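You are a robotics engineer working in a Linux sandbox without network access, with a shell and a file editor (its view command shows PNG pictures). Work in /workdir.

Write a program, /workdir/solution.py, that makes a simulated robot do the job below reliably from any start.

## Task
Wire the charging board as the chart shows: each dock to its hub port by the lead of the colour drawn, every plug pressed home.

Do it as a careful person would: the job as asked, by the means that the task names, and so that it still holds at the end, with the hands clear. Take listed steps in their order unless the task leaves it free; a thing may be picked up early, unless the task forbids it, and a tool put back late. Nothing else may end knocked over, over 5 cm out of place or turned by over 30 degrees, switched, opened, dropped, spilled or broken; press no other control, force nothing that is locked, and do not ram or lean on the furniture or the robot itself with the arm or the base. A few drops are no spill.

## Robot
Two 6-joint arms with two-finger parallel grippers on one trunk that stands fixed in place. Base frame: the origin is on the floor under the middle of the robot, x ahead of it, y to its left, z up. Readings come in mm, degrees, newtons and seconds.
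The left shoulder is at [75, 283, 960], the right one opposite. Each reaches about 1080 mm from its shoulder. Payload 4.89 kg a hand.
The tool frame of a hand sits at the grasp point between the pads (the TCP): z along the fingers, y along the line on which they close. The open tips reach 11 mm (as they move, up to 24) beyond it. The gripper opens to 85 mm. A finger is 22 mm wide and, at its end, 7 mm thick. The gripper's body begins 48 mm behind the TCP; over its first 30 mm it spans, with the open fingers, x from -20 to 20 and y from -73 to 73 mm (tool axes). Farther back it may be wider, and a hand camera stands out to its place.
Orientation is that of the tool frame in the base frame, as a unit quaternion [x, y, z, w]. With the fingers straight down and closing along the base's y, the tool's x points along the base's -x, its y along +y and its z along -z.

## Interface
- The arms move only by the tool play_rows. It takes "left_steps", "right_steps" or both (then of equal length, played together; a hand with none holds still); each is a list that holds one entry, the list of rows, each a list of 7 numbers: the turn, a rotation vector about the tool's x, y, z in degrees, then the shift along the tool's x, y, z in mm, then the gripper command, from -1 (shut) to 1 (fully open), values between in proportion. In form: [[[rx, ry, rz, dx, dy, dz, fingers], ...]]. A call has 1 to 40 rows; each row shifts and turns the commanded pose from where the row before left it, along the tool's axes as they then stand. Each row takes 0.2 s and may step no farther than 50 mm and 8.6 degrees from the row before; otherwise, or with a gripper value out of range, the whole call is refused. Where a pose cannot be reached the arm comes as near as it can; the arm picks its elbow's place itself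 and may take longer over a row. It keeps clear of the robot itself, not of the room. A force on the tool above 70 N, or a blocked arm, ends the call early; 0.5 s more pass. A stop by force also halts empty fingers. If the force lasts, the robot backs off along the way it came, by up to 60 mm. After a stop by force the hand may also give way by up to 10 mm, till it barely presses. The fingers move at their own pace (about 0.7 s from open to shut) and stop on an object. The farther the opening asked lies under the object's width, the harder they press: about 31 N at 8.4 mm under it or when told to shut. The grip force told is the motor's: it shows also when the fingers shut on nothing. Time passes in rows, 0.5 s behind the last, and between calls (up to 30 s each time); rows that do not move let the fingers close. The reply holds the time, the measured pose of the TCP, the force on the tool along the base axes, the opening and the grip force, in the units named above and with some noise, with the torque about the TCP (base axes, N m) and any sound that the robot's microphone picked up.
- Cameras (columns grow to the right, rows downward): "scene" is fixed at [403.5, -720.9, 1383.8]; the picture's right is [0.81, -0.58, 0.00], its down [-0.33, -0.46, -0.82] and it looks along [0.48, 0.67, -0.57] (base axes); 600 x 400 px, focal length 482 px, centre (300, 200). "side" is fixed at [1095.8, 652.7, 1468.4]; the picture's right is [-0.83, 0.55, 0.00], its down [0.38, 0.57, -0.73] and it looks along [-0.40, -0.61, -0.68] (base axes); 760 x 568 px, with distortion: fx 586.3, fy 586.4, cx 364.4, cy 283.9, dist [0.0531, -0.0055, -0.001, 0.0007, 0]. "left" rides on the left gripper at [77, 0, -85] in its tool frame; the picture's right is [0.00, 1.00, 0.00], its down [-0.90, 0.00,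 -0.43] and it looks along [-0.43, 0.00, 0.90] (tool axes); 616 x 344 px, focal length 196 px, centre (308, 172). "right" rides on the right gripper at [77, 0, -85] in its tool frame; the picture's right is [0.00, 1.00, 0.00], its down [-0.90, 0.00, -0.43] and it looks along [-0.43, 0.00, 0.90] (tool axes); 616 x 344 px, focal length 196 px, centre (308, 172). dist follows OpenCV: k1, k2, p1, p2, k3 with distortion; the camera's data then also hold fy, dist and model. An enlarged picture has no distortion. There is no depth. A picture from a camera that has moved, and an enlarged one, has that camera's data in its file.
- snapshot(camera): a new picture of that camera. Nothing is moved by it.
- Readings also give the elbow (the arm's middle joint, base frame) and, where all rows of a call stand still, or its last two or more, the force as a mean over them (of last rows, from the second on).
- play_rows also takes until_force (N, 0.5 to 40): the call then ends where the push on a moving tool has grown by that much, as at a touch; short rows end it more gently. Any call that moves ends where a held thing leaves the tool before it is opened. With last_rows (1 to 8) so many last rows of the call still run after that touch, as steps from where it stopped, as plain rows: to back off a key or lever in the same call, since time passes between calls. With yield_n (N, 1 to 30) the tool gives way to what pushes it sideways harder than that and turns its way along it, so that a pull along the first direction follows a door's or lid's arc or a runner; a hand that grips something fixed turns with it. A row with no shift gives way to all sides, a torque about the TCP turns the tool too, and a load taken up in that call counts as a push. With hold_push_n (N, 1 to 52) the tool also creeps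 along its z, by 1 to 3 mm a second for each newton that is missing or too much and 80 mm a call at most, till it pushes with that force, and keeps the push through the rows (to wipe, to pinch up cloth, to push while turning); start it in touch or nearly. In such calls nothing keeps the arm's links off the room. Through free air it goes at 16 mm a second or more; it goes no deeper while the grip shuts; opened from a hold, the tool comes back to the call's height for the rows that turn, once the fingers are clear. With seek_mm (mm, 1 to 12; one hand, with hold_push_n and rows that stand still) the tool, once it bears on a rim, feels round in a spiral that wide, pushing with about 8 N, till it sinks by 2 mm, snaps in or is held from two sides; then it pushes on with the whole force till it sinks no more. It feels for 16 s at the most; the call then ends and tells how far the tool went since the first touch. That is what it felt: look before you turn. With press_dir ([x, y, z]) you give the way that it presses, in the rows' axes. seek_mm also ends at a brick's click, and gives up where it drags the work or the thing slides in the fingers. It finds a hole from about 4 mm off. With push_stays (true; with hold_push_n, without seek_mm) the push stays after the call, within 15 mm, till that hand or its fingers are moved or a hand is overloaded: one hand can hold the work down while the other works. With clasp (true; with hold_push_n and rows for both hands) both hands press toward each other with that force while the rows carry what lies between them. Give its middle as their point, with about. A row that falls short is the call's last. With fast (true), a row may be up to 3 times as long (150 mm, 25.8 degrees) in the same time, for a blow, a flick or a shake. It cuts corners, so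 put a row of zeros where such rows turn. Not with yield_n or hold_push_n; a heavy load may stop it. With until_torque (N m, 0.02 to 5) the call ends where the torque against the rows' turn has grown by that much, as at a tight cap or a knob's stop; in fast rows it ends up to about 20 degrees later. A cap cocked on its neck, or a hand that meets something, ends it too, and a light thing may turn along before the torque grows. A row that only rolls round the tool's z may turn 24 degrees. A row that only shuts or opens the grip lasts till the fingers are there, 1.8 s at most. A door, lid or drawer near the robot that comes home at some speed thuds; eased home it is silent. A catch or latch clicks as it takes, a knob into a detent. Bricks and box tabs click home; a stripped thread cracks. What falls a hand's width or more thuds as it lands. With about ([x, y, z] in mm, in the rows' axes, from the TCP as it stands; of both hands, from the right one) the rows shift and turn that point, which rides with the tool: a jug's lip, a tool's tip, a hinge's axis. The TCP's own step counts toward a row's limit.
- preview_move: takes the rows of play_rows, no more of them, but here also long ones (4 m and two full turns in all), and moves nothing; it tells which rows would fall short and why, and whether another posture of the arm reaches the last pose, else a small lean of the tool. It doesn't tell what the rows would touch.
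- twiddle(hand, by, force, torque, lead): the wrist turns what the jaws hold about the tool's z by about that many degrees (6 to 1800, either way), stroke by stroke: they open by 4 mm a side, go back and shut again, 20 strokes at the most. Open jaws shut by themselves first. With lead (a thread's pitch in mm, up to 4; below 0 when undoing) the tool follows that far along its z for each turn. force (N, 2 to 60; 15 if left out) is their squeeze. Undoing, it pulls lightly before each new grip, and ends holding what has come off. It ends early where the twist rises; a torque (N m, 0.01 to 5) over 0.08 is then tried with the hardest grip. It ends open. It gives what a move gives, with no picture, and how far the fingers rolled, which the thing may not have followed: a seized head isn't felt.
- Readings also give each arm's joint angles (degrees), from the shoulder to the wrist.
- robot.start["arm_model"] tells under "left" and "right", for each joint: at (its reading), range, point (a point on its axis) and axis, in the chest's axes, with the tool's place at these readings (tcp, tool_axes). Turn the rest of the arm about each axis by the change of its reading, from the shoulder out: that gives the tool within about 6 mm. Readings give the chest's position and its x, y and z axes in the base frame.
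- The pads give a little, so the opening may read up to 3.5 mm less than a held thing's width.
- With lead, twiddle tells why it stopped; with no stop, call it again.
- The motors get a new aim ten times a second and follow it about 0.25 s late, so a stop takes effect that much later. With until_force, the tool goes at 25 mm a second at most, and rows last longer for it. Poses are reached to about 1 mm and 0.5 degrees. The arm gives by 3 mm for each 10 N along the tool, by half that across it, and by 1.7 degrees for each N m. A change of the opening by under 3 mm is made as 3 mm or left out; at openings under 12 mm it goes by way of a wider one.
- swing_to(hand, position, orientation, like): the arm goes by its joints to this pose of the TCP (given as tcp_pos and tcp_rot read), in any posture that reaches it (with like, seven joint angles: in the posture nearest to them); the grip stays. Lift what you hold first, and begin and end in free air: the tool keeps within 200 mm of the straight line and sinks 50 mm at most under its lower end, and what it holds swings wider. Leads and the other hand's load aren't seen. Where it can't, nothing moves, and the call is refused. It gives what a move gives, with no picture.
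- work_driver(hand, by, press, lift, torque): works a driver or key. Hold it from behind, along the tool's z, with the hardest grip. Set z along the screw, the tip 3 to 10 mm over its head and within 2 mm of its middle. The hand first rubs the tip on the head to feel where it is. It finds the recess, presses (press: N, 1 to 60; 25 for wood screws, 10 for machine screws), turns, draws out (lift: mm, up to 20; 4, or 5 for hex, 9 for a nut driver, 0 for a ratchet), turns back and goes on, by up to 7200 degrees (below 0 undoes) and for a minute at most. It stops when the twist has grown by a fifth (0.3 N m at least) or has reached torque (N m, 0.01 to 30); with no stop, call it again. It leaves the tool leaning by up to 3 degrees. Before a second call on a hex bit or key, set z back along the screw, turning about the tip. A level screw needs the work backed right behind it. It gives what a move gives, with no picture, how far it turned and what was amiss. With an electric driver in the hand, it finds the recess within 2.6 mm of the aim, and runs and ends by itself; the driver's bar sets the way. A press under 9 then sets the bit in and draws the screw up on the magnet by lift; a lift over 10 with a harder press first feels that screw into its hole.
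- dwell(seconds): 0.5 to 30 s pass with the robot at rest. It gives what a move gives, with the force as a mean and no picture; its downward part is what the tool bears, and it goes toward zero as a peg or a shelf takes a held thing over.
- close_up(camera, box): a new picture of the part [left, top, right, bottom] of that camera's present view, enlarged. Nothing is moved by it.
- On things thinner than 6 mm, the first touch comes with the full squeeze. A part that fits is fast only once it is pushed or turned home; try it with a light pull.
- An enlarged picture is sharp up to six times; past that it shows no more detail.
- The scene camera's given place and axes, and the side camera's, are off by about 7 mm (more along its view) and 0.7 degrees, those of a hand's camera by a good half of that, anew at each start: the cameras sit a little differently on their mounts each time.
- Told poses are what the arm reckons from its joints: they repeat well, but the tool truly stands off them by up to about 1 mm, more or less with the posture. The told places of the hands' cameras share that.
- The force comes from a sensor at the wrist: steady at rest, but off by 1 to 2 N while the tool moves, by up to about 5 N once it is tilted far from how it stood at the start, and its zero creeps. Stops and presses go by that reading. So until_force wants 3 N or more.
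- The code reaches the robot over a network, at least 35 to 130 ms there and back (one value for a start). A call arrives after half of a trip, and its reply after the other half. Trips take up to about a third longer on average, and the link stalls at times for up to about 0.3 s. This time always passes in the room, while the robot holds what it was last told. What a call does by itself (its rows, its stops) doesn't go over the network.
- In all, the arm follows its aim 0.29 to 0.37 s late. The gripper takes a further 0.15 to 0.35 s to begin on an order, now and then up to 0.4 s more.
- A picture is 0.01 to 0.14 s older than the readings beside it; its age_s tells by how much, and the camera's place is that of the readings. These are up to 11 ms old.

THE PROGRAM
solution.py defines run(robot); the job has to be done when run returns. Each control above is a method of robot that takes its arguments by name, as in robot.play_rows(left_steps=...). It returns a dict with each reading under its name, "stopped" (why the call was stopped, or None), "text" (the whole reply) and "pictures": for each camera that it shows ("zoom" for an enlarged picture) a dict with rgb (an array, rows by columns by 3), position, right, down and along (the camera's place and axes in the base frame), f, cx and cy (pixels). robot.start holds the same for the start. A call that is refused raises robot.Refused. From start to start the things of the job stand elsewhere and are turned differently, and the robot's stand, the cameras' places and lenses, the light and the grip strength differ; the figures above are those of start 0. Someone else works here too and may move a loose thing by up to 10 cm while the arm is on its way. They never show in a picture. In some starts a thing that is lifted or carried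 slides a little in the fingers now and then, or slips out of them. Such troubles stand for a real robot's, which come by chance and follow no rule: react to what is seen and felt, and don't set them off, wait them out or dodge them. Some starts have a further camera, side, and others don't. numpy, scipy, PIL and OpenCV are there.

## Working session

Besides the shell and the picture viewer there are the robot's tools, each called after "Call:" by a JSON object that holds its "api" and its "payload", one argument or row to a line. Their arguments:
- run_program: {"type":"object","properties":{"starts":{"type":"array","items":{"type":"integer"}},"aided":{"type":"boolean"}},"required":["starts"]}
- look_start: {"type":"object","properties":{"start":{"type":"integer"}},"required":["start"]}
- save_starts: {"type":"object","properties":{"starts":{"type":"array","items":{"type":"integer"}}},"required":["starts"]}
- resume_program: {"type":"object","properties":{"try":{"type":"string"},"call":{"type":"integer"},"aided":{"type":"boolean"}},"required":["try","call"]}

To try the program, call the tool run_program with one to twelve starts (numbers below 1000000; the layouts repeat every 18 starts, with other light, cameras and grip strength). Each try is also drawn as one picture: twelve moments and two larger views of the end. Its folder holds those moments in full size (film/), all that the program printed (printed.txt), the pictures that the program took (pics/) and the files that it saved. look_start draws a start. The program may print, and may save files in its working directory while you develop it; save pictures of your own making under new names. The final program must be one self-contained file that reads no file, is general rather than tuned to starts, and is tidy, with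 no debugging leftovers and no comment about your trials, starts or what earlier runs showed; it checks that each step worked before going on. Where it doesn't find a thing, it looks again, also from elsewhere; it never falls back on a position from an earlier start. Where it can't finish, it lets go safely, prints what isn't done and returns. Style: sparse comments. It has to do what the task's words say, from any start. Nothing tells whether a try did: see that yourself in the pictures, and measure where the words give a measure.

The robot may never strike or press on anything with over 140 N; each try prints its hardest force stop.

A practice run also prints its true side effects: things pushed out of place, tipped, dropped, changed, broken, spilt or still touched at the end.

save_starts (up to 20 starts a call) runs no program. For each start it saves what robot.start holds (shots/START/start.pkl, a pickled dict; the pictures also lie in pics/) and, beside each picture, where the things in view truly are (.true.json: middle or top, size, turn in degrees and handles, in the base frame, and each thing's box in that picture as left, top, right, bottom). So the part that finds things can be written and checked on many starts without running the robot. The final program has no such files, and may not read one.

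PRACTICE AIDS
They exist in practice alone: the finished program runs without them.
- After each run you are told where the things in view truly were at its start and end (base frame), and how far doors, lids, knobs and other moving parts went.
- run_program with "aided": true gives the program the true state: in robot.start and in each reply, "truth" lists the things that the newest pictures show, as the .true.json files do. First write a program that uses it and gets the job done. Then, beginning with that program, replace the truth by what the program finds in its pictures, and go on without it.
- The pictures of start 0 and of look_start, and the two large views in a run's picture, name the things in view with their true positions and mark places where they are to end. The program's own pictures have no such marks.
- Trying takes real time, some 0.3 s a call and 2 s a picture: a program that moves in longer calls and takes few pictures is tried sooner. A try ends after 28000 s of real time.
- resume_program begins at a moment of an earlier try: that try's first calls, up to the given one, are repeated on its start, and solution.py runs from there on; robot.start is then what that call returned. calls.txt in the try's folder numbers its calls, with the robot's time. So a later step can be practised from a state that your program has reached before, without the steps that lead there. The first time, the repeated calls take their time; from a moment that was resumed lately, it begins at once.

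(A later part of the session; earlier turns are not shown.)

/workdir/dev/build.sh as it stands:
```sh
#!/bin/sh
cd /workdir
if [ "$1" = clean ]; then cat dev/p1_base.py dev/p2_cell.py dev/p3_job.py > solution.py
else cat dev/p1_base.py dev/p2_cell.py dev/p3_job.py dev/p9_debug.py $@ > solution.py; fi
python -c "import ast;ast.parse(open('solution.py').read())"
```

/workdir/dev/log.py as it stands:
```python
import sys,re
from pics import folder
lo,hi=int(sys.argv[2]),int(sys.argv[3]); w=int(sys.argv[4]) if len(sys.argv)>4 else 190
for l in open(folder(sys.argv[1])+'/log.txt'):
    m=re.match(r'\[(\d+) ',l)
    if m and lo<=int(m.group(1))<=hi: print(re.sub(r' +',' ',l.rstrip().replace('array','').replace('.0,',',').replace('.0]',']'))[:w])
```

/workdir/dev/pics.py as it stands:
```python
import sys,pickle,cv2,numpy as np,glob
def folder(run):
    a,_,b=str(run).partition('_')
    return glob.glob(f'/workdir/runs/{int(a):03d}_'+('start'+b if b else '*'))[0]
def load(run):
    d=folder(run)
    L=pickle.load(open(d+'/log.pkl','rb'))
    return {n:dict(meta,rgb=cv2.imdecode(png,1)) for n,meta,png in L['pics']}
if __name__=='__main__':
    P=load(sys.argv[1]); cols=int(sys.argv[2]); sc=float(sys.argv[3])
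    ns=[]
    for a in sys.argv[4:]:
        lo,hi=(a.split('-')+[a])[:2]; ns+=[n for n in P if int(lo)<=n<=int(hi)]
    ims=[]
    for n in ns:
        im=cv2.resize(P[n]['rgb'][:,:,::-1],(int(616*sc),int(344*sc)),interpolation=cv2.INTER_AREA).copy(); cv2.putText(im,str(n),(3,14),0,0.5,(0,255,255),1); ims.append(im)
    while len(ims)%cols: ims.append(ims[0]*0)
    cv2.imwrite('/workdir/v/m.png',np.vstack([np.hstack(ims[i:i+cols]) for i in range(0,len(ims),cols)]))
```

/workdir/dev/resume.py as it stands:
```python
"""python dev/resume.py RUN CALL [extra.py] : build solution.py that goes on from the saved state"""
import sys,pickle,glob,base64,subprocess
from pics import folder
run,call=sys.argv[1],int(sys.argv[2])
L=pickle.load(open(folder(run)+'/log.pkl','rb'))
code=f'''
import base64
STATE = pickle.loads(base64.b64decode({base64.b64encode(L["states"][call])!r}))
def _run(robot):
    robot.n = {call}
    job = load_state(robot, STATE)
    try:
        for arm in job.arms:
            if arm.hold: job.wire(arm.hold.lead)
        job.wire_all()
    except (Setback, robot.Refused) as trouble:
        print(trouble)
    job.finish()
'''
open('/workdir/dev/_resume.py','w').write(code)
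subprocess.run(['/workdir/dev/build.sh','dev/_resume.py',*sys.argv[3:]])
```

```bash
cd /workdir; cat dev/p2_cell.py; cat dev/p9_debug.py
```

```text
# ---------------------------------------------------------------- arms

# x, y, z, radius of spheres that cover the hand behind the fingers (tool frame)
HAND = np.array([[0, 0, -110, 45], [0, 0, -150, 45], [0, 0, -195, 45], [0, 0, -242, 62],
                 [-41, 0, -100, 26], [83, 0, -100, 22], [55, 0, -112, 18]], float)
# heights of travel over the hub: a hand tied to a lead, an empty hand, a hand with a lead hanging from it
LOW, CLEAR, HIGH = 150, 215, 450
SLACK = 255  # how far apart the two ends of a cord may safely be


def finger_points(opening):
    """Points on the fingers and their linkage (tool frame)."""
    inner = opening / 2
    sections = [(TIP, 11, inner + 7), (TIP - 6, 11, inner + 13), (0, 12, inner + 13), (-14, 13, inner + 15),
                (-20, 14, inner + 32), (-43, 17, inner / 2 + 50), (-68, 19, inner / 6 + 66)]
    return np.array([[x, sign * y, z] for z, half, outer in sections for x in np.linspace(-half, half, 4)
                     for y in np.linspace(inner, outer, 3) for sign in (-1, 1)])


def finger_tips(opening):
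    """Points that fill the ends of the fingers (tool frame)."""
    across = opening / 2 + np.array([1, 4, 7])
    return np.array(list(itertools.product(range(-11, 12, 2), [*across, *-across], range(TIP - 16, TIP + 1, 2))), float)


def hand_spheres(tool, opening):
    fingers = finger_points(opening)
    spheres = np.vstack([HAND, np.column_stack([fingers, np.zeros(len(fingers))])])
    return np.column_stack([place(tool, spheres[:, :3]), spheres[:, 3]])


def distance_to(blocks, points):
    x, y, z = points.T[:, :, None]
    near, far, half, top, slope = blocks.T
    ahead = (near + slope * (z - TABLE) - x) / np.hypot(1, slope)
    out = np.stack([np.maximum(ahead, x - far), np.abs(y) - half, z - top])
    return (norm(np.maximum(out, 0), axis=0) + np.minimum(out.max(0), 0)).min(1)


class Arm:
    def __init__(self, name, start):
        self.name = name
        self.side = 1 if name == "right" else -1
        self.note(start)
        self.aim = self.tool
        self.spread = 85
        self.camera = inv(self.tool) @ View(start["pictures"][name]).told
        self.fix = np.eye(4)
        self.gains = 1
        self.board = None
        self.hold = None

    def note(self, reply):
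        rot = Rotation.from_quat(reply[self.name + "_tcp_rot"]).as_matrix()
        self.tool = pose(rot, reply[self.name + "_tcp_pos"])
        self.opening = reply[self.name + "_opening"]

    def links(self, tool):
        """Spheres that cover the arm at a tool pose, and by how much that pose passes a joint's range."""
        base = np.array([60, -420 * self.side, 960])
        z = tool[:3, 2]
        wrist = tool[:3, 3] - 242 * z - base
        heading = np.arctan2(wrist[1], wrist[0]) - np.arcsin(self.side * 134 / max(norm(wrist[:2]), 134))
        out, across = np.array([np.cos(heading), np.sin(heading), 0]), np.array([-np.sin(heading), np.cos(heading), 0])
        w = unit(np.cross(z, across))
        knee = wrist - 100 * w
        reach, height = knee @ out, knee[2]
        bend = np.arccos(np.clip((reach ** 2 + height ** 2 - 425 ** 2 - 392 ** 2) / (2 * 425 * 392), -1, 1))
        lift = np.arctan2(reach, height) - np.arctan2(392 * np.sin(bend), 425 + 392 * np.cos(bend))
        joints = np.degrees([heading, lift, bend, lift + bend + np.arctan2(w[2], w @ out),
                             np.arccos(self.side * z @ across), np.arctan2(w @ tool[:3, 1], -w @ tool[:3, 0])])
        excess = max((JOINT_RANGE[:, 0] - joints).max(), (joints - JOINT_RANGE[:, 1]).max())
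        elbow = 425 * (np.sin(lift) * out + np.cos(lift) * Z)
        links = np.vstack([np.linspace(0 * Z, elbow, 5) + 138 * self.side * across,
                           np.linspace(elbow, reach * out + height * Z, 6), knee])
        return np.column_stack([links + base, np.full(len(links), 62)]), excess

    def reaches(self, tool):
        return self.links(tool)[1] <= 0


class Cell:
    """The two arms, their cameras and what they must keep clear of."""

    def __init__(self, robot):
        self.robot = robot
        self.arms = [Arm(name, robot.start) for name in ("right", "left")]
        self.board = shift([665, 0, 785])
        self.blocks = BLOCKS[:1]
        self.sounds = set()

    def other(self, arm):
        return self.arms[arm is self.arms[0]]

    def gap(self, tools, opening=None):
        """The least room that arms at these poses have to the furniture and to each other."""
        bodies, gaps = [], []
        for arm, tool in tools.items():
            links, excess = arm.links(tool)
            if excess > 0:
                gaps.append(-10 - excess)
            spheres = np.vstack([links, hand_spheres(tool, opening or arm.spread)])
            gaps.append((distance_to(self.blocks, place(inv(self.board), spheres[:, :3])) - spheres[:, 3]).min())
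            bodies.append(spheres)
        for a, b in itertools.combinations(bodies, 2):
            gaps.append((norm(a[:, None, :3] - b[:, :3], axis=2) - a[:, 3:] - b[:, 3]).min() - 15)
        return min(gaps)

    def span(self, tools):
        """How far apart the ends of the cord in hand are; 0 if one of them is loose."""
        ends = [place(tool @ arm.hold.grip, -21 * X) for arm, tool in tools.items() if arm.hold]
        if len(ends) == 1:
            lead = next(arm.hold.lead for arm in self.arms if arm.hold)
            ends += [place(self.board, end.socket + 33 * Z) for end in lead.ends if end.state != LOOSE]
        return norm(ends[0] - ends[-1]) if ends else 0

    def listen(self, reply):
        for line in reply["text"].splitlines():
            self.sounds |= {sound for sound in ("snap", "pop") if "heard" in line and sound in line}
        return reply

    def play(self, paths, **options):
        """Lead arms through equally long lists of poses; True if the call was stopped."""
        for first in range(0, min(map(len, paths.values())), 40):
            steps = {}
            for arm, path in paths.items():
                rows = []
                for goal in path[first:first + 40]:
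                    step = [*rotvec(arm.aim, goal), *(inv(arm.aim) @ goal)[:3, 3], arm.spread / 42.5 - 1]
                    rows.append([float(value) for value in step])
                    arm.aim = goal
                steps[arm.name + "_steps"] = [rows]
            try:
                reply = self.listen(self.robot.play_rows(**steps, **options))
            except self.robot.Refused as refusal:
                for arm in paths:
                    arm.aim = arm.tool
                raise Setback(f"a move was refused: {refusal}")
            stopped = bool(reply["stopped"])
            for arm in self.arms:
                arm.note(reply)
                astray = norm((arm.aim - arm.tool)[:3, 3]) > 5
                stopped |= astray and "out of reach" in reply["text"]
                if astray or (reply["stopped"] and arm in paths):
                    arm.aim = arm.tool
            for arm in self.arms:
                if arm.hold and arm.opening < arm.hold.kind.width - 3.8:
                    arm.hold = None
                    raise Setback("a plug has left the fingers")
            if stopped:
                return True
        return False

    @staticmethod
    def paths(stations, step=45, ease=1):
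        """Rows through a list of {arm: pose}; the arms set out and arrive together."""
        ways = {arm: [arm.aim] + [station[arm] for station in stations] for arm in stations[0]}
        counts = np.max([[rows_needed(a, b, step) for a, b in zip(way, way[1:])] for way in ways.values()], axis=0)
        return {arm: track(way, counts, ease) for arm, way in ways.items()}

    def glide(self, arm, *goals, step=45):
        if self.play(self.paths([{arm: goal} for goal in goals], step)):
            raise Setback("the arm was stopped")

    def raised(self, arm, tool, goal, level, lift):
        """The pose from which a hand sets out for, or comes down on, one end of its way."""
        ends = place(inv(self.board), [arm.aim[:3, 3], goal[:3, 3]])
        if level is None and norm(ends[0, :2] - ends[1, :2]) < 25:
            level = -np.inf
        elif level is None:
            over_board = ends[:, 1].min() < 240 and ends[:, 1].max() > -240
            level = 60 if not over_board else LOW if arm.hold and not self.other(arm).hold else CLEAR
        rise = max(self.board[2, 3] + level - tool[2, 3], 0) + lift
        for inward in range(0, int(0.8 * rise) + 1, 20):
            if arm.reaches(shift([30 - inward, 0, rise]) @ tool):
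                break
        return shift([-inward, 0, rise]) @ tool

    def route(self, goals, levels):
        """Free paths to {arm: pose}, by way of higher and wider poses if need be."""
        now = {arm: arm.aim for arm in self.arms}
        first, last = self.gap(now), self.gap({**now, **goals})
        longest = max(self.span(now), np.clip(self.span({**now, **goals}), SLACK, SLACK + 20)) + 5
        for room, (lift, inward, apart) in itertools.product((12, 2), DETOURS):
            needed = max(min(first, last, room) - 1, -8)
            stations = [{arm: self.raised(arm, tools[arm], goal, levels.get(arm), lift) for arm, goal in goals.items()}
                        for tools in (now, goals)]
            if inward or apart:
                stations[1:1] = [{arm: shift([-inward, -arm.side * apart, 0])
                                  @ track([stations[0][arm], stations[1][arm]], [4])[quarter] for arm in goals}
                                 for quarter in (0, 2)]
            paths = self.paths(distinct(stations + [goals], now), ease=5 if any(arm.hold for arm in goals) else 1)
            rows = [{**now, **dict(zip(paths, tools))} for tools in zip(*paths.values())]
            if all(self.span(row) < longest and self.gap(row) > min(needed, first - 1 + 2 * i)
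                   for i, row in enumerate(rows)):
                return paths
        raise NoWay("no free way for the arms")

    def travel(self, goals, levels=None):
        """Move to {arm: pose}; back to where it began if something holds an arm up."""
        start = {arm: arm.aim for arm in goals}
        paths = self.route(goals, levels or {})
        guard = {"until_force": 15} if all(arm.hold for arm in self.arms) else {}
        if self.play(paths, **guard):
            rows = [dict(zip(paths, tools)) for tools in zip(*paths.values())]
            reached = np.argmin([sum(norm((tool - arm.tool)[:3, 3]) for arm, tool in row.items()) for row in rows])
            self.play(self.paths(rows[:reached][::-1] + [start]))
            raise Setback("the arm was stopped")

    def lower(self, arm, goal, point, heights):
        """Come down over the goal in stages; returns the sideways error that the point still has."""
        error = np.zeros(3)
        for stage, height in enumerate(heights):
            goal_here = shift(height * Z) @ goal
            self.glide(arm, shift(error + (height - heights[stage - 1]) * Z) @ arm.aim if stage else goal_here, step=15)
            error = np.clip(place(goal_here, point) - place(arm.tool, point), -3, 3) * [1, 1, 0]
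        return error

    def push(self, arm, depth, force, nudge=(0, 0, 0)):
        """Go straight down till the force has grown by so much; True if it has."""
        start = shift(nudge) @ arm.aim
        touched = self.play({arm: track([start, shift(-depth * Z) @ start], [int(depth / 3) + 1])}, until_force=force)
        if touched and norm((start - arm.tool)[:2, 3]) < 3:
            arm.aim = shift((arm.tool - start)[2, 3] * Z) @ start
        return touched

    def seek(self, arm, width):
        """Feel round for a hole under the tool."""
        self.play({arm: [arm.aim] * 2}, hold_push_n=12, seek_mm=width, press_dir=(-arm.aim[2, :3]).tolist())
        arm.aim = arm.tool

    def grip(self, arm, opening):
        arm.spread = opening
        self.play({arm: [arm.aim]})

    def wait(self, seconds):
        self.listen(self.robot.dwell(seconds=seconds))

    def look(self, arm, point, radius):
        """A picture of what lies within `radius` of the point."""
        local = place(inv(arm.tool @ arm.camera @ arm.fix), point)
        local[2] = max(local[2], 30)
        half = np.array([308, 172]) * np.clip(196 * radius / local[2] / 172, 1 / 6, 1)
        middle = np.clip([308, 172] + 196 * local[:2] / local[2], half, [616, 344] - half)
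        box = [int(round(value)) for value in (*(middle - half), *(middle + half))]
        if half[0] > 290:
            picture = self.listen(self.robot.snapshot(camera=arm.name))["pictures"][arm.name]
        else:
            picture = self.listen(self.robot.close_up(camera=arm.name, box=box))["pictures"]["zoom"]
        return View(picture, arm.fix, arm.gains)

    def resting(self, arm):
        return shift([480, -430 * arm.side, 1060]) @ leaning(0, 0)

    def travel_both(self, first, second, levels=None):
        """Move two arms to their (arm, pose) together, or else with the second one waiting aside."""
        try:
            self.travel(dict([first, second]), levels)
        except NoWay:
            if not second[0].hold:
                self.travel({second[0]: self.resting(second[0])})
            self.travel(dict([first]), levels)
            self.travel(dict([second]), levels)

    def bring(self, arm, goal, level=None):
        """Move one arm, with the other one out of its way unless that holds something."""
        other = self.other(arm)
        if other.hold or np.allclose(other.aim, self.resting(other), atol=5):
            return self.travel({arm: goal}, {arm: level})
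        self.travel_both((arm, goal), (other, self.resting(other)), {arm: level})

    def viewpoints(self, arm, point, stances, distance, others=()):
        """Those poses, one for each (yaw, lean), from which the camera can be aimed at the point."""
        spot = arm.camera[:3, 3] + distance * unit([-0.33, 0, 0.94])
        tools = [shift(point) @ leaning(*stance) @ shift(-spot) for stance in stances]
        return [tool for tool in tools if self.gap({arm: tool, **dict(others)}) > 12]


DETOURS = sorted(itertools.product((0, 70, 150), (0, 60, 120, 190), (0, 130)), key=sum)


def distinct(stations, start):
    kept = [start]
    for station in stations:
        if any(not np.allclose(goal, kept[-1][arm], atol=1e-3) for arm, goal in station.items()):
            kept.append(station)
    return kept[1:] or stations[-1:]


# ======================= development wrapper
import pickle, time, traceback, functools
np.set_printoptions(precision=2, suppress=True, linewidth=170)
class Spy:
    def __init__(s, robot):
        s.r = robot; s.start = robot.start; s.Refused = robot.Refused; s.n = 0; s.t = robot.start['time']; s.truth = {}; s.pics = 0; s.last = robot.start
    def __getattr__(s, name):
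        def call(**kw):
            reply = getattr(s.r, name)(**kw)
            s.n += 1; s.t = reply.get('time', s.t)
            if name in ('play_rows', 'dwell'): s.last = reply
            if reply.get('truth') and name in ('snapshot', 'close_up'):
                s.truth = reply['truth']
            for pic in reply.get('pictures', {}).values():
                s.pics += 1
                LOG['pics'].append((s.n, {k: v for k, v in pic.items() if k != 'rgb'}, cv2.imencode('.png', pic['rgb'])[1]))
            for line_ in reply['text'].split('\n'):
                if 'heard' in line_ or 'reach' in line_: say('   ~', line_[:200])
            if reply.get('stopped') and 'as much as was asked' not in reply['stopped']: say('   felt' if 'seek_mm' in kw else '   STOP', reply['stopped'][:200])
            return reply
        return call
LOG = {'pics': [], 'fits': [], 'states': {}}
SPY = None
def say(*a):
    print(f'[{SPY.n} {SPY.t:.0f}s]' if SPY else '', *a)
def six(T):
    return np.concatenate([T[:3, 3], Rotation.from_matrix(T[:3, :3]).as_euler('xyz', degrees=True)])
def wrap(obj, name, after=None, before=None):
    g = globals() if obj is None else None
    f = g[name] if g else getattr(obj, name)
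    def w(*a, **k):
        if before: before(*a, **k)
        r = f(*a, **k)
        if after: after(r, *a, **k)
        return r
    if g: g[name] = w
    else: setattr(obj, name, w)
def truths(colour):
    return [(t['size'][0], t['centre'], t.get('yaw'), t.get('tilt')) for t in (SPY.truth or []) if t['name'] == colour + ' plug']
def mid(kind, plug):
    return place(plug, [(kind.metal - RELIEF) / 2, 0, 0])
def ginfo(h):
    return f'grip {h.grip[:3,3]} slant {h.slant:.1f} over {h.overhang:.1f} fit {int(h.fit_to_start)}{int(h.fit_to_press)}'
for n_ in ('pick_up', 'take_hanging', 'plug_in', 'let_hang', 'unplug', 'regrip', 'seek', 'lay_down', 'stir', 'press_again'):
    if hasattr(Job, n_):
        wrap(Job, n_, before=lambda s, x, *a, n_=n_, **k: say('==', n_, getattr(x, 'name', ''), getattr(x, 'colour', '') or (x.hold.lead.colour if getattr(x, 'hold', None) else '')))
wrap(Job, 'calibrate', after=lambda r, s, arm: say('calib', arm.name, six(arm.board), six(arm.fix), arm.gains))
wrap(None, 'find_plugs', after=lambda r, views, colour, *a: say('find_plugs', [(p.kind.width, mid(p.kind, p.pose), round(np.degrees(np.arctan2(p.pose[1, 1], p.pose[0, 1]))), p.pose[2, :2], round(float(p.score), 2), round(float(facing(views, colour, p.kind, p.pose)), 2)) for p in r], truths(colour)))
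_fit = refit
def refit(views, colour, kind, guess, play, tool=None, pivot=0):
    r = _fit(views, colour, kind, guess, play, tool, pivot)
    say('  fit', len(views), colour, kind.width, 'moved', six(inv(guess) @ r[0]), 'score %.2f cov %.2f' % (r[1], coverage(views[0], colour, kind, r[0])), *([mid(kind, r[0]), 'tilt %.1f' % np.degrees(np.arccos(-r[0][2, 0])), truths(colour)] if len(views) > 1 else []))
    LOG['fits'].append(dict(n=SPY.n, views=[(v.n, v.pose) for v in views], gains=[v.gains for v in views], colour=colour, kind=tuple(kind), guess=guess, play=play, pivot=pivot, reaches=WIDE, tool=tool, out=r))
    return r
_pr = Job.standing
def _proud(view, arm, lead, end, yaw=0):
    r = _pr(view, arm, lead, end, yaw); say('  proud', lead.colour, end.socket, r and np.array(r)); return r
Job.standing = staticmethod(_proud)
wrap(Job, 'approach', before=lambda s, arm, goal, st: say('  stance', arm.name, 'cost %.0f yaw' % st.cost, st.yaw, 'watch', st.watch is not None and angles(st.watch)))
_hg = Job.hanging_grasps
def _hanging(s, holder, end, seen):
    r = list(_hg(s, holder, end, seen))
    say('  options', [(round(c), k.width, round(u, 2), angles(straightened(p, u) @ grasp(k, SLANT)).round().tolist()) for c, k, p, u in sorted(r, key=lambda o: o[0])[:4]]); return r
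Job.hanging_grasps = _hanging
wrap(Job, 'seek', after=lambda r, s, arm, w: say('  sought', w, 'tip', place(inv(arm.board) @ arm.tool, arm.hold.tip) - arm.hold.end.socket))
wrap(Job, 'check_grip', after=lambda r, s, arm, *a: say('  ', arm.name, 'open', arm.opening, SPY.last[arm.name + '_gripper_force'], ginfo(arm.hold)))
def _pushed(r, s, arm, by, force, nudge=0):
    e = (arm.tool - arm.aim)[:3, 3]
    extra = ''
    if arm.hold:
        h = arm.hold
        extra = f'tip {place(inv(arm.board) @ arm.tool @ h.grip, (h.kind.length / 2 + h.kind.metal) * X) - h.end.socket}'
    say('  push', force, r, 'nudge', nudge, 'tool', arm.tool[:3, 3], 'err', e, 'F', SPY.last[arm.name + '_wrist_force'], extra)
wrap(Cell, 'push', after=_pushed)
_fs = find_socket
def find_socket(view, board, at, kind, reach, grain=0.25):
    r = _fs(view, board, at, kind, reach, grain)
    if grain != 0.25: say('  socket', at, 'off', r[0] - at, 'score %.2f' % r[1])
    return r
wrap(Job, 'survey', after=lambda r, s, ls: say('survey', [(l.colour, l.spot) for l in ls]))
wrap(Job, 'inspect', before=lambda s: say('== inspect'), after=lambda r, s: say('inspected', [(l.colour, l.hub.state, l.dock.state) for l in s.leads]))
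_vinit = View.__init__
def _view(s, *a):
    _vinit(s, *a); s.n = SPY.n; s.gains = a[2] if len(a) > 2 else 1
View.__init__ = _view
def dump_state(job):
    def end(e): return (tuple(e.kind), e.socket, e.state, e.doubts)
    return dict(board=job.board, leads=[(l.colour, end(l.hub), end(l.dock), {k: v for k, v in vars(l).items() if k not in ('colour', 'hub', 'dock', 'ends', 'picks')}) for l in job.leads],
                arms=[({k: v for k, v in vars(a).items() if k != 'hold'}, a.hold and (a.hold.lead.colour, a.hold.end is a.hold.lead.dock, tuple(a.hold.kind), a.hold.grip, a.hold.doubtful)) for a in job.arms])
def load_state(robot, st):
    job = Job.__new__(Job); job.robot = robot; job.board = st['board']; job.blocks = BLOCKS; job.sounds = set(); job.leads = []; job.arms = []
    def end(t):
        e = End(Kind(*t[0]), t[1]); e.state = t[2]; e.doubts = t[3] if len(t) > 3 else int(t[2] == STARTED); return e
    for c, h, d, rest in st['leads']:
        l = Lead(c, end(h), end(d)); vars(l).update(rest); job.leads.append(l)
    for d, h in st['arms']:
        a = Arm.__new__(Arm); vars(a).update(d); a.hold = None
        if h:
            l = next(l for l in job.leads if l.colour == h[0]); a.hold = Hold(l, l.ends[h[1]], Kind(*h[2]), h[3]); a.hold.doubtful = h[4]
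        job.arms.append(a)
    return job
for n_ in ('step', 'inspect'):
    wrap(Job, n_, before=lambda s, *a: LOG['states'].__setitem__(SPY.n, pickle.dumps(dump_state(s))))
def traced(name):
    f = getattr(Job, name)
    def w(*a, **k):
        try: return f(*a, **k)
        except Setback: raise
        except Exception:
            traceback.print_exc(file=__import__('sys').stdout); raise
    setattr(Job, name, w)
for n_ in ('prepare', 'survey', 'step', 'inspect', 'empty_hands'): traced(n_)
wrap(Job, 'hoist', after=lambda r, s, arm: say('  hoisted', place(inv(s.board) @ arm.tool, arm.hold.grip[:3, 3]), angles(arm.tool)))
wrap(Cell, 'grip', after=lambda r, s, arm, o: o == 0 and say('  shut', arm.opening))
wrap(Job, 'plan_pinch', after=lambda r, s, arm, lead: say('  pinch', r[:3, 3], angles(r)))
wrap(Job, 'plan_pick', after=lambda r, s, arm, lead: r and say('  pick', 'hub' if r.end is lead.hub else 'dock', 'cost %.1f slant %d open %.1f' % (r.cost, r.slant, r.opening), 'width', r.kind.width, 'roll %.2f' % r.plug[2, 1], 'tool', angles(unrolled(r.plug) @ r.offset)))
_init = Setback.__init__
def _setback(s, *a):
    say('!! setback', *a); _init(s, *a)
    LOG['n'] = LOG.get('n', 0) + 1
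    if LOG['n'] == MAXSET + 1: raise RuntimeError('too many setbacks')
MAXSET = 14
Setback.__init__ = _setback
def final_pics(spy):
    spy.close_up(camera='scene', box=[150, 110, 450, 310])
_run = run
def run(robot):
    global SPY
    SPY = Spy(robot)
    t0 = time.process_time()
    import sys, re
    real, sys.stdout = sys.stdout, open('log.txt', 'w', buffering=1)
    try:
        _run(SPY)
    except Exception:
        traceback.print_exc(file=__import__('sys').stdout)
    try: final_pics(SPY)
    except Exception: traceback.print_exc(file=__import__('sys').stdout)
    say('END pics', SPY.pics, 'cpu %.0f' % (time.process_time() - t0))
    pickle.dump(LOG, open('log.pkl', 'wb'))
    sys.stdout.close(); sys.stdout = real
    for l in open('log.txt'):
        if re.search(r'setback|heard: [^s]|STOP|Error|not done|all leads|giving up|END|== (let_hang|unplug|regrip|lay_down|stir|press_again)|reach', l): print(l.rstrip()[:130])
```

```bash
cd /workdir; python dev/resume.py 43_320 286; ls runs | tail -15
```

```text
040_start284
041_start263
042_start260
043_start307
043_start314
043_start315
043_start317
043_start319
043_start320
043_start321
043_start332
043_start335
043_start338
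043_start350
043_start356
```

Call:
{"api": "resume_program", "payload": {
  "try": "043_start320",
  "call": 286
}}

```text
start 320: the program ran to its end; ended at 1035 s after 156 calls; force stops 0; side effects: none; picture: runs/044_start320/film.png
truly, at the start (base frame, mm): red lead middle [516.0, -296.0, 742.0]; red plug middle [544.0, -203.0, 744.0], turned -29.0 degrees; red plug middle [581.0, -223.0, 744.0], turned -29.0 degrees; green lead middle [466.0, 479.0, 743.0]; green plug middle [480.0, 383.0, 745.0], turned -161.0 degrees; green plug middle [512.0, 392.0, 745.0], turned -163.0 degrees; blue lead middle [820.0, -256.0, 742.0]; blue plug middle [765.0, -176.0, 744.0], turned 22.0 degrees; blue plug middle [804.0, -160.0, 744.0], turned 22.0 degrees; orange lead middle [699.0, 497.0, 742.0]; orange plug middle [733.0, 405.0, 744.0], turned -147.0 degrees; orange plug middle [768.0, 428.0, 745.0], turned -147.0 degrees; purple lead middle [493.0, 419.0, 743.0]; purple plug middle [534.0, 332.0, 744.0], turned -148.0 degrees; purple plug middle [567.0, 355.0, 744.0], turned -143.0 degrees
truly, at the end (base frame, mm): red lead middle [656.0, 182.0, 837.0]; red plug middle [614.0, 132.0, 796.0], turned 90.0 degrees; red plug middle [715.0, 251.0, 797.0], turned 90.0 degrees; green lead middle [662.0, 218.0, 844.0]; green plug middle [615.0, 174.0, 796.0], turned -90.0 degrees; green plug middle [715.0, 171.0, 796.0], turned 0.0 degrees; blue lead middle [682.0, 17.0, 828.0]; blue plug middle [615.0, 6.0, 796.0], turned -90.0 degrees; blue plug middle [715.0, 90.0, 796.0], turned 90.0 degrees; orange lead middle [687.0, 85.0, 834.0]; orange plug middle [614.0, 90.0, 796.0], turned 90.0 degrees; orange plug middle [715.0, 10.0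, 796.0], turned -1.0 degrees; purple lead middle [641.0, -32.0, 831.0]; purple plug middle [614.0, 48.0, 796.0], turned -90.0 degrees; purple plug middle [715.0, -70.0, 796.0], turned 90.0 degrees
[301 750s] == stir  purple
[318 783s] == stir  purple
[326 797s] !! setback the fingers have missed the purple cord
[328 799s] == stir  purple
[345 829s] == stir  purple
[351 841s] == lay_down left purple
[368 875s] !! setback the fingers have closed to 15.5 mm, not on the purple plug
[371 882s] == stir  purple
[400 941s] !! setback the fingers have closed to 15.5 mm, not on the purple plug
all leads are home
[442 1035s] END pics 54 cpu 19
```

```bash
cd /workdir; python dev/log.py 44_320 286 410 170 | cut -c1-200
```

```text
[288 730s] survey [('purple', ([603.97, 387.37, 743.16]))]
[288 730s] == pick_up purple
[293 734s] find_plugs [] []
[295 736s] find_plugs [] []
[297 739s] find_plugs [] []
[299 745s] find_plugs [] []
[301 750s] find_plugs [] []
[301 750s] == stir purple
[303 754s] pinch [657.91 436.09 763.16] [36. -0. 0.]
[305 761s] == pick_up purple
[310 766s] find_plugs [] []
[312 768s] find_plugs [(13, ([609.85, 406. , 739.42]), -7, ([0.44, 0.06]), 0.58, 0.87)] []
[314 771s] find_plugs [(13, ([609.74, 405.84, 743.01]), -9, ([-0.14, 0.17]), 0.63, 0.8)] []
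[316 777s] find_plugs [(17, ([590.23, 409.9 , 745.37]), -40, ([ 0.07, -0.03]), 0.76, 0.9)] []
[318 783s] find_plugs [(13, ([610.02, 406.25, 736.27]), -7, ([0.51, 0.06]), 0.55, 0.8)] []
[318 783s] == stir purple
[320 787s] pinch [638.62 468.41 763.16] [48. -0. 0.]
[323 793s] push 4 True nudge [ 0.5 0.15 -0. ] tool [638.4 467.9 767.4] err [-0.72 -0.66 0. ] F [-0.1, -0.1, 2.1]
[324 794s] shut 0.0
[326 797s] !! setback the fingers have missed the purple cord
[326 797s] == pick_up purple
[328 799s] == stir purple
[330 800s] pinch [651.75 467.46 763.16] [36. -0. 0.]
[332 806s] == pick_up purple
[337 812s] find_plugs [] []
[339 814s] find_plugs [] []
[341 817s] find_plugs [(13, ([609.04, 411.03, 742.88]), 174, ([-0.23, -0.14]), 0.58, 0.66)] []
[343 823s] find_plugs [(17, ([588.25, 413.24, 744.73]), -45, ([ 0.09, -0.1 ]), 0.76, 0.84), (13, ([608.9 , 410.95, 742.41]), -7, ([ 0.31, -0.11]), 0.67, 1.0)] []
[345 829s] find_plugs [(13, ([609.35, 410.79, 734.88]), -5, ([0.37, 0.03]), 0.56, 1.0)] []
[345 829s] == stir purple
[347 834s] pinch [650.79 481.29 763.16] [48. -0. 0.]
[350 839s] push 4 True nudge [1.02 0.52 0. ] tool [651.3 481.4 764.3] err [-0.51 -0.41 0. ] F [-0.2, -0.8, 1.4]
[351 841s] shut 2.8
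[351 841s] == lay_down left purple
[354 855s] push 4 False nudge 0 tool [672. 380.4 766.2] err [-0.43 -0.35 0.04] F [0.1, -0.6, 1.1] tip [ 59.57 331.71 -39.01]
[356 858s] == pick_up purple
[361 863s] find_plugs [(13, ([625.73, 473.09, 746.41]), -154, ([-0.02, 0.44]), 0.92, 1.0)] []
[361 863s] pick dock cost 60.9 slant 35 open 25.5 width 13 roll 0.44 tool [-63.66 -54.14 0. ]
[363 868s] fit 1 purple 13 moved [ 0.09 -0.1 -0. -0. 0.01 0.09] score 0.91 cov 1.00
[365 871s] push 4 False nudge [ 0.26 -0.12 0. ] tool [633.4 457.3 763.1] err [-0.42 -0.13 0.21] F [2.4, 0.7, 4.3]
[366 873s] shut 15.5
[368 875s] !! setback the fingers have closed to 15.5 mm, not on the purple plug
[368 875s] == pick_up purple
[371 882s] == stir purple
[373 883s] pinch [708.04 408.1 763.16] [12. -0. 0.]
[375 890s] == pick_up purple
[380 897s] find_plugs [(17, ([690.4 , 344.7 , 745.17]), 33, ([ 0.1 , -0.05]), 0.95, 1.0)] []
[380 897s] pick hub cost 36.8 slant 35 open 28.9 width 17 roll 0.00 tool [123.57 -60.71 0. ]
[382 904s] fit 1 purple 17 moved [ 0.16 -0.36 -0. -0. 0. 0.03] score 0.87 cov 1.00
[384 907s] push 4 True nudge [ 0.67 -0.35 0. ] tool [680. 361. 761.4] err [-0.08 0.74 0. ] F [-2.4, -0.5, -1.1]
[385 908s] shut 16.7
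[386 908s] fit 1 purple 17 moved [-0.19 -0.58 -0. 0. 0.02 0.03] score 0.77 cov 0.97
[386 908s] left open 16.7 37.1 grip [-5.22 0.58 25.05] slant 34.7 over -3.6 fit 11
[388 916s] hoisted [ 67.98 339.65 375.53] [ 74.87 -110.07 -0.23]
[388 916s] == take_hanging left purple
[393 932s] find_plugs [(13, ([ 663.61, -10.51, 1017.51]), -173, ([-0.99, 0.02]), 0.83, 0.67)] []
[393 932s] options [(17, 8, 0, [7, 34, 7]), (47, 8, 0.5, [7, 35, 3]), (50, 13, 0, [97, 42, 1]), (77, 8, 1, [7, 35, 0])]
[396 935s] fit 1 purple 8 moved [-0.03 -0.72 -0.32 23.53 -1.18 0.3 ] score 0.74 cov 1.00
[398 938s] shut 15.5
[400 941s] !! setback the fingers have closed to 15.5 mm, not on the purple plug
[400 941s] == take_hanging left purple
[405 956s] find_plugs [(13, ([ 666.02, 3.26, 1016.29]), -87, ([-0.99, -0.07]), 0.75, 0.9)] []
[405 956s] options [(11, 8, 0, [93, 39, 5]), (41, 8, 0.5, [93, 37, 3]), (56, 13, 0, [3, 30, 4]), (71, 8, 1, [93, 35, 0])]
[408 962s] fit 1 purple 8 moved [-0.04 0.31 -1.55 30.72 1.66 1.36] score 0.96 cov 1.00
[410 965s] shut 8.4
```

```bash
cd /workdir; python dev/pics.py 44_320 4 0.55 286-400
```

```text
(no output)
```

View /workdir/v/m.png

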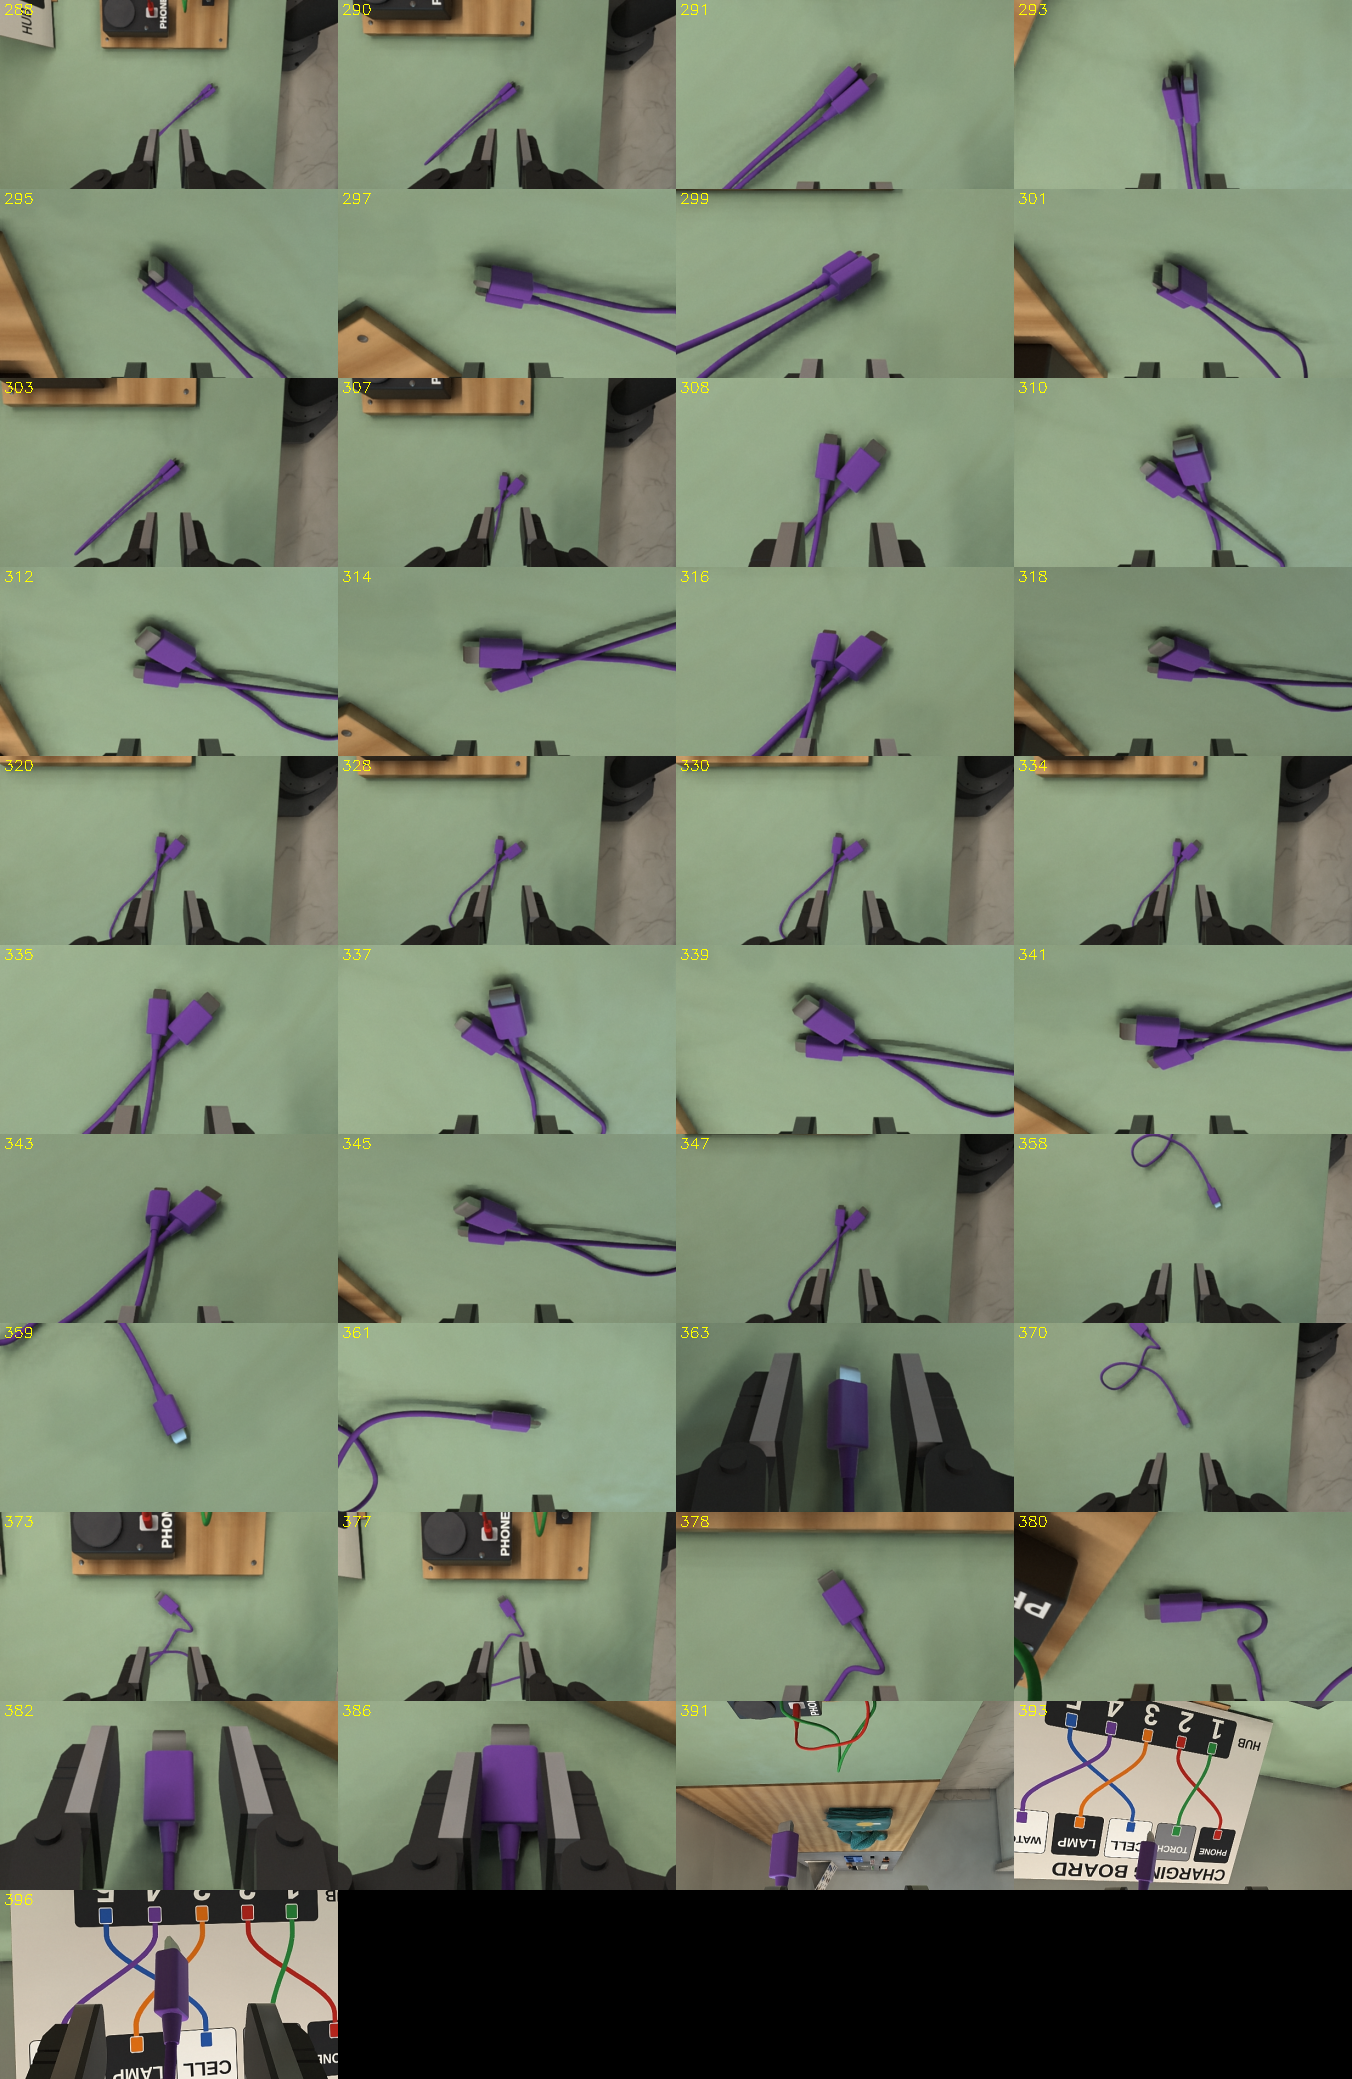

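```bash
cd /workdir; python dev/resume.py 43_338 230
```

```text
(no output)
```

Call:
{"api": "resume_program", "payload": {
  "try": "043_start338",
  "call": 230
}}

```text
start 338: the program ran to its end; ended at 734 s after 91 calls; force stops 0; side effects: none; picture: runs/045_start338/film.png
truly, at the start (base frame, mm): red lead middle [516.0, -296.0, 742.0]; red plug middle [544.0, -203.0, 744.0], turned -29.0 degrees; red plug middle [581.0, -223.0, 744.0], turned -29.0 degrees; green lead middle [466.0, 479.0, 743.0]; green plug middle [480.0, 383.0, 745.0], turned -161.0 degrees; green plug middle [512.0, 392.0, 745.0], turned -163.0 degrees; blue lead middle [820.0, -256.0, 742.0]; blue plug middle [765.0, -176.0, 744.0], turned 22.0 degrees; blue plug middle [804.0, -160.0, 744.0], turned 22.0 degrees; orange lead middle [699.0, 497.0, 742.0]; orange plug middle [733.0, 405.0, 744.0], turned -147.0 degrees; orange plug middle [768.0, 428.0, 745.0], turned -147.0 degrees; purple lead middle [493.0, 419.0, 743.0]; purple plug middle [534.0, 332.0, 744.0], turned -148.0 degrees; purple plug middle [567.0, 355.0, 744.0], turned -143.0 degrees
truly, at the end (base frame, mm): red lead middle [657.0, 175.0, 845.0]; red plug middle [614.0, 132.0, 796.0], turned 90.0 degrees; red plug middle [715.0, 250.0, 796.0], turned 91.0 degrees; green lead middle [672.0, 126.0, 854.0]; green plug middle [614.0, 173.0, 796.0], turned -90.0 degrees; green plug middle [715.0, 170.0, 796.0], turned 0.0 degrees; blue lead middle [697.0, 6.0, 837.0]; blue plug middle [614.0, 6.0, 796.0], turned 89.0 degrees; blue plug middle [715.0, 90.0, 796.0], turned -90.0 degrees; orange lead middle [686.0, 84.0, 820.0]; orange plug middle [614.0, 90.0, 796.0], turned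 91.0 degrees; orange plug middle [715.0, 9.0, 796.0], turned 0.0 degrees; purple lead middle [698.0, 15.0, 834.0]; purple plug middle [614.0, 48.0, 796.0], turned 90.0 degrees; purple plug middle [715.0, -70.0, 796.0], turned -90.0 degrees
[245 557s] == stir  purple
[273 611s] == let_hang left purple
all leads are home
[321 734s] END pics 32 cpu 14
```

```bash
cd /workdir; python dev/resume.py 43_332 195
```

```text
(no output)
```

Call:
{"api": "resume_program", "payload": {
  "try": "043_start332",
  "call": 195
}}

```text
start 332: the program ran to its end; ended at 685 s after 85 calls; force stops 0; side effects: none; picture: runs/046_start332/film.png
truly, at the start (base frame, mm): red lead middle [679.0, -324.0, 742.0]; red plug middle [659.0, -227.0, 744.0], turned 0.0 degrees; red plug middle [701.0, -231.0, 744.0], turned -1.0 degrees; green lead middle [612.0, 347.0, 742.0]; green plug middle [566.0, 260.0, 744.0], turned 164.0 degrees; green plug middle [606.0, 248.0, 745.0], turned 164.0 degrees; blue lead middle [757.0, -371.0, 742.0]; blue plug middle [762.0, -273.0, 744.0], turned -13.0 degrees; blue plug middle [797.0, -285.0, 744.0], turned -15.0 degrees; orange lead middle [816.0, 405.0, 743.0]; orange plug middle [843.0, 307.0, 744.0], turned -158.0 degrees; orange plug middle [860.0, 326.0, 745.0], turned -165.0 degrees; purple lead middle [769.0, 409.0, 743.0]; purple plug middle [719.0, 332.0, 744.0], turned 169.0 degrees; purple plug middle [763.0, 306.0, 744.0], turned 166.0 degrees
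truly, at the end (base frame, mm): red lead middle [705.0, 130.0, 833.0]; red plug middle [664.0, 82.0, 796.0], turned 90.0 degrees; red plug middle [765.0, 200.0, 796.0], turned 90.0 degrees; green lead middle [732.0, 174.0, 829.0]; green plug middle [664.0, 124.0, 796.0], turned 90.0 degrees; green plug middle [765.0, 120.0, 796.0], turned -90.0 degrees; blue lead middle [748.0, -44.0, 834.0]; blue plug middle [664.0, -44.0, 796.0], turned 90.0 degrees; blue plug middle [765.0, 40.0, 796.0], turned -90.0 degrees; orange lead middle [729.0, 28.0, 836.0]; orange plug middle [663.0, 40.0, 796.0], turned -90.0 degrees; orange plug middle [765.0, -40.0, 796.0], turned 91.0 degrees; purple lead middle [707.0, -50.0, 835.0]; purple plug middle [664.0, -2.0, 796.0], turned 90.0 degrees; purple plug middle [765.0, -120.0, 796.0], turned 90.0 degrees
[205 529s] == regrip left red
all leads are home
[280 684s] END pics 24 cpu 9
```

```bash
cd /workdir; dev/build.sh
```

```text
(no output)
```

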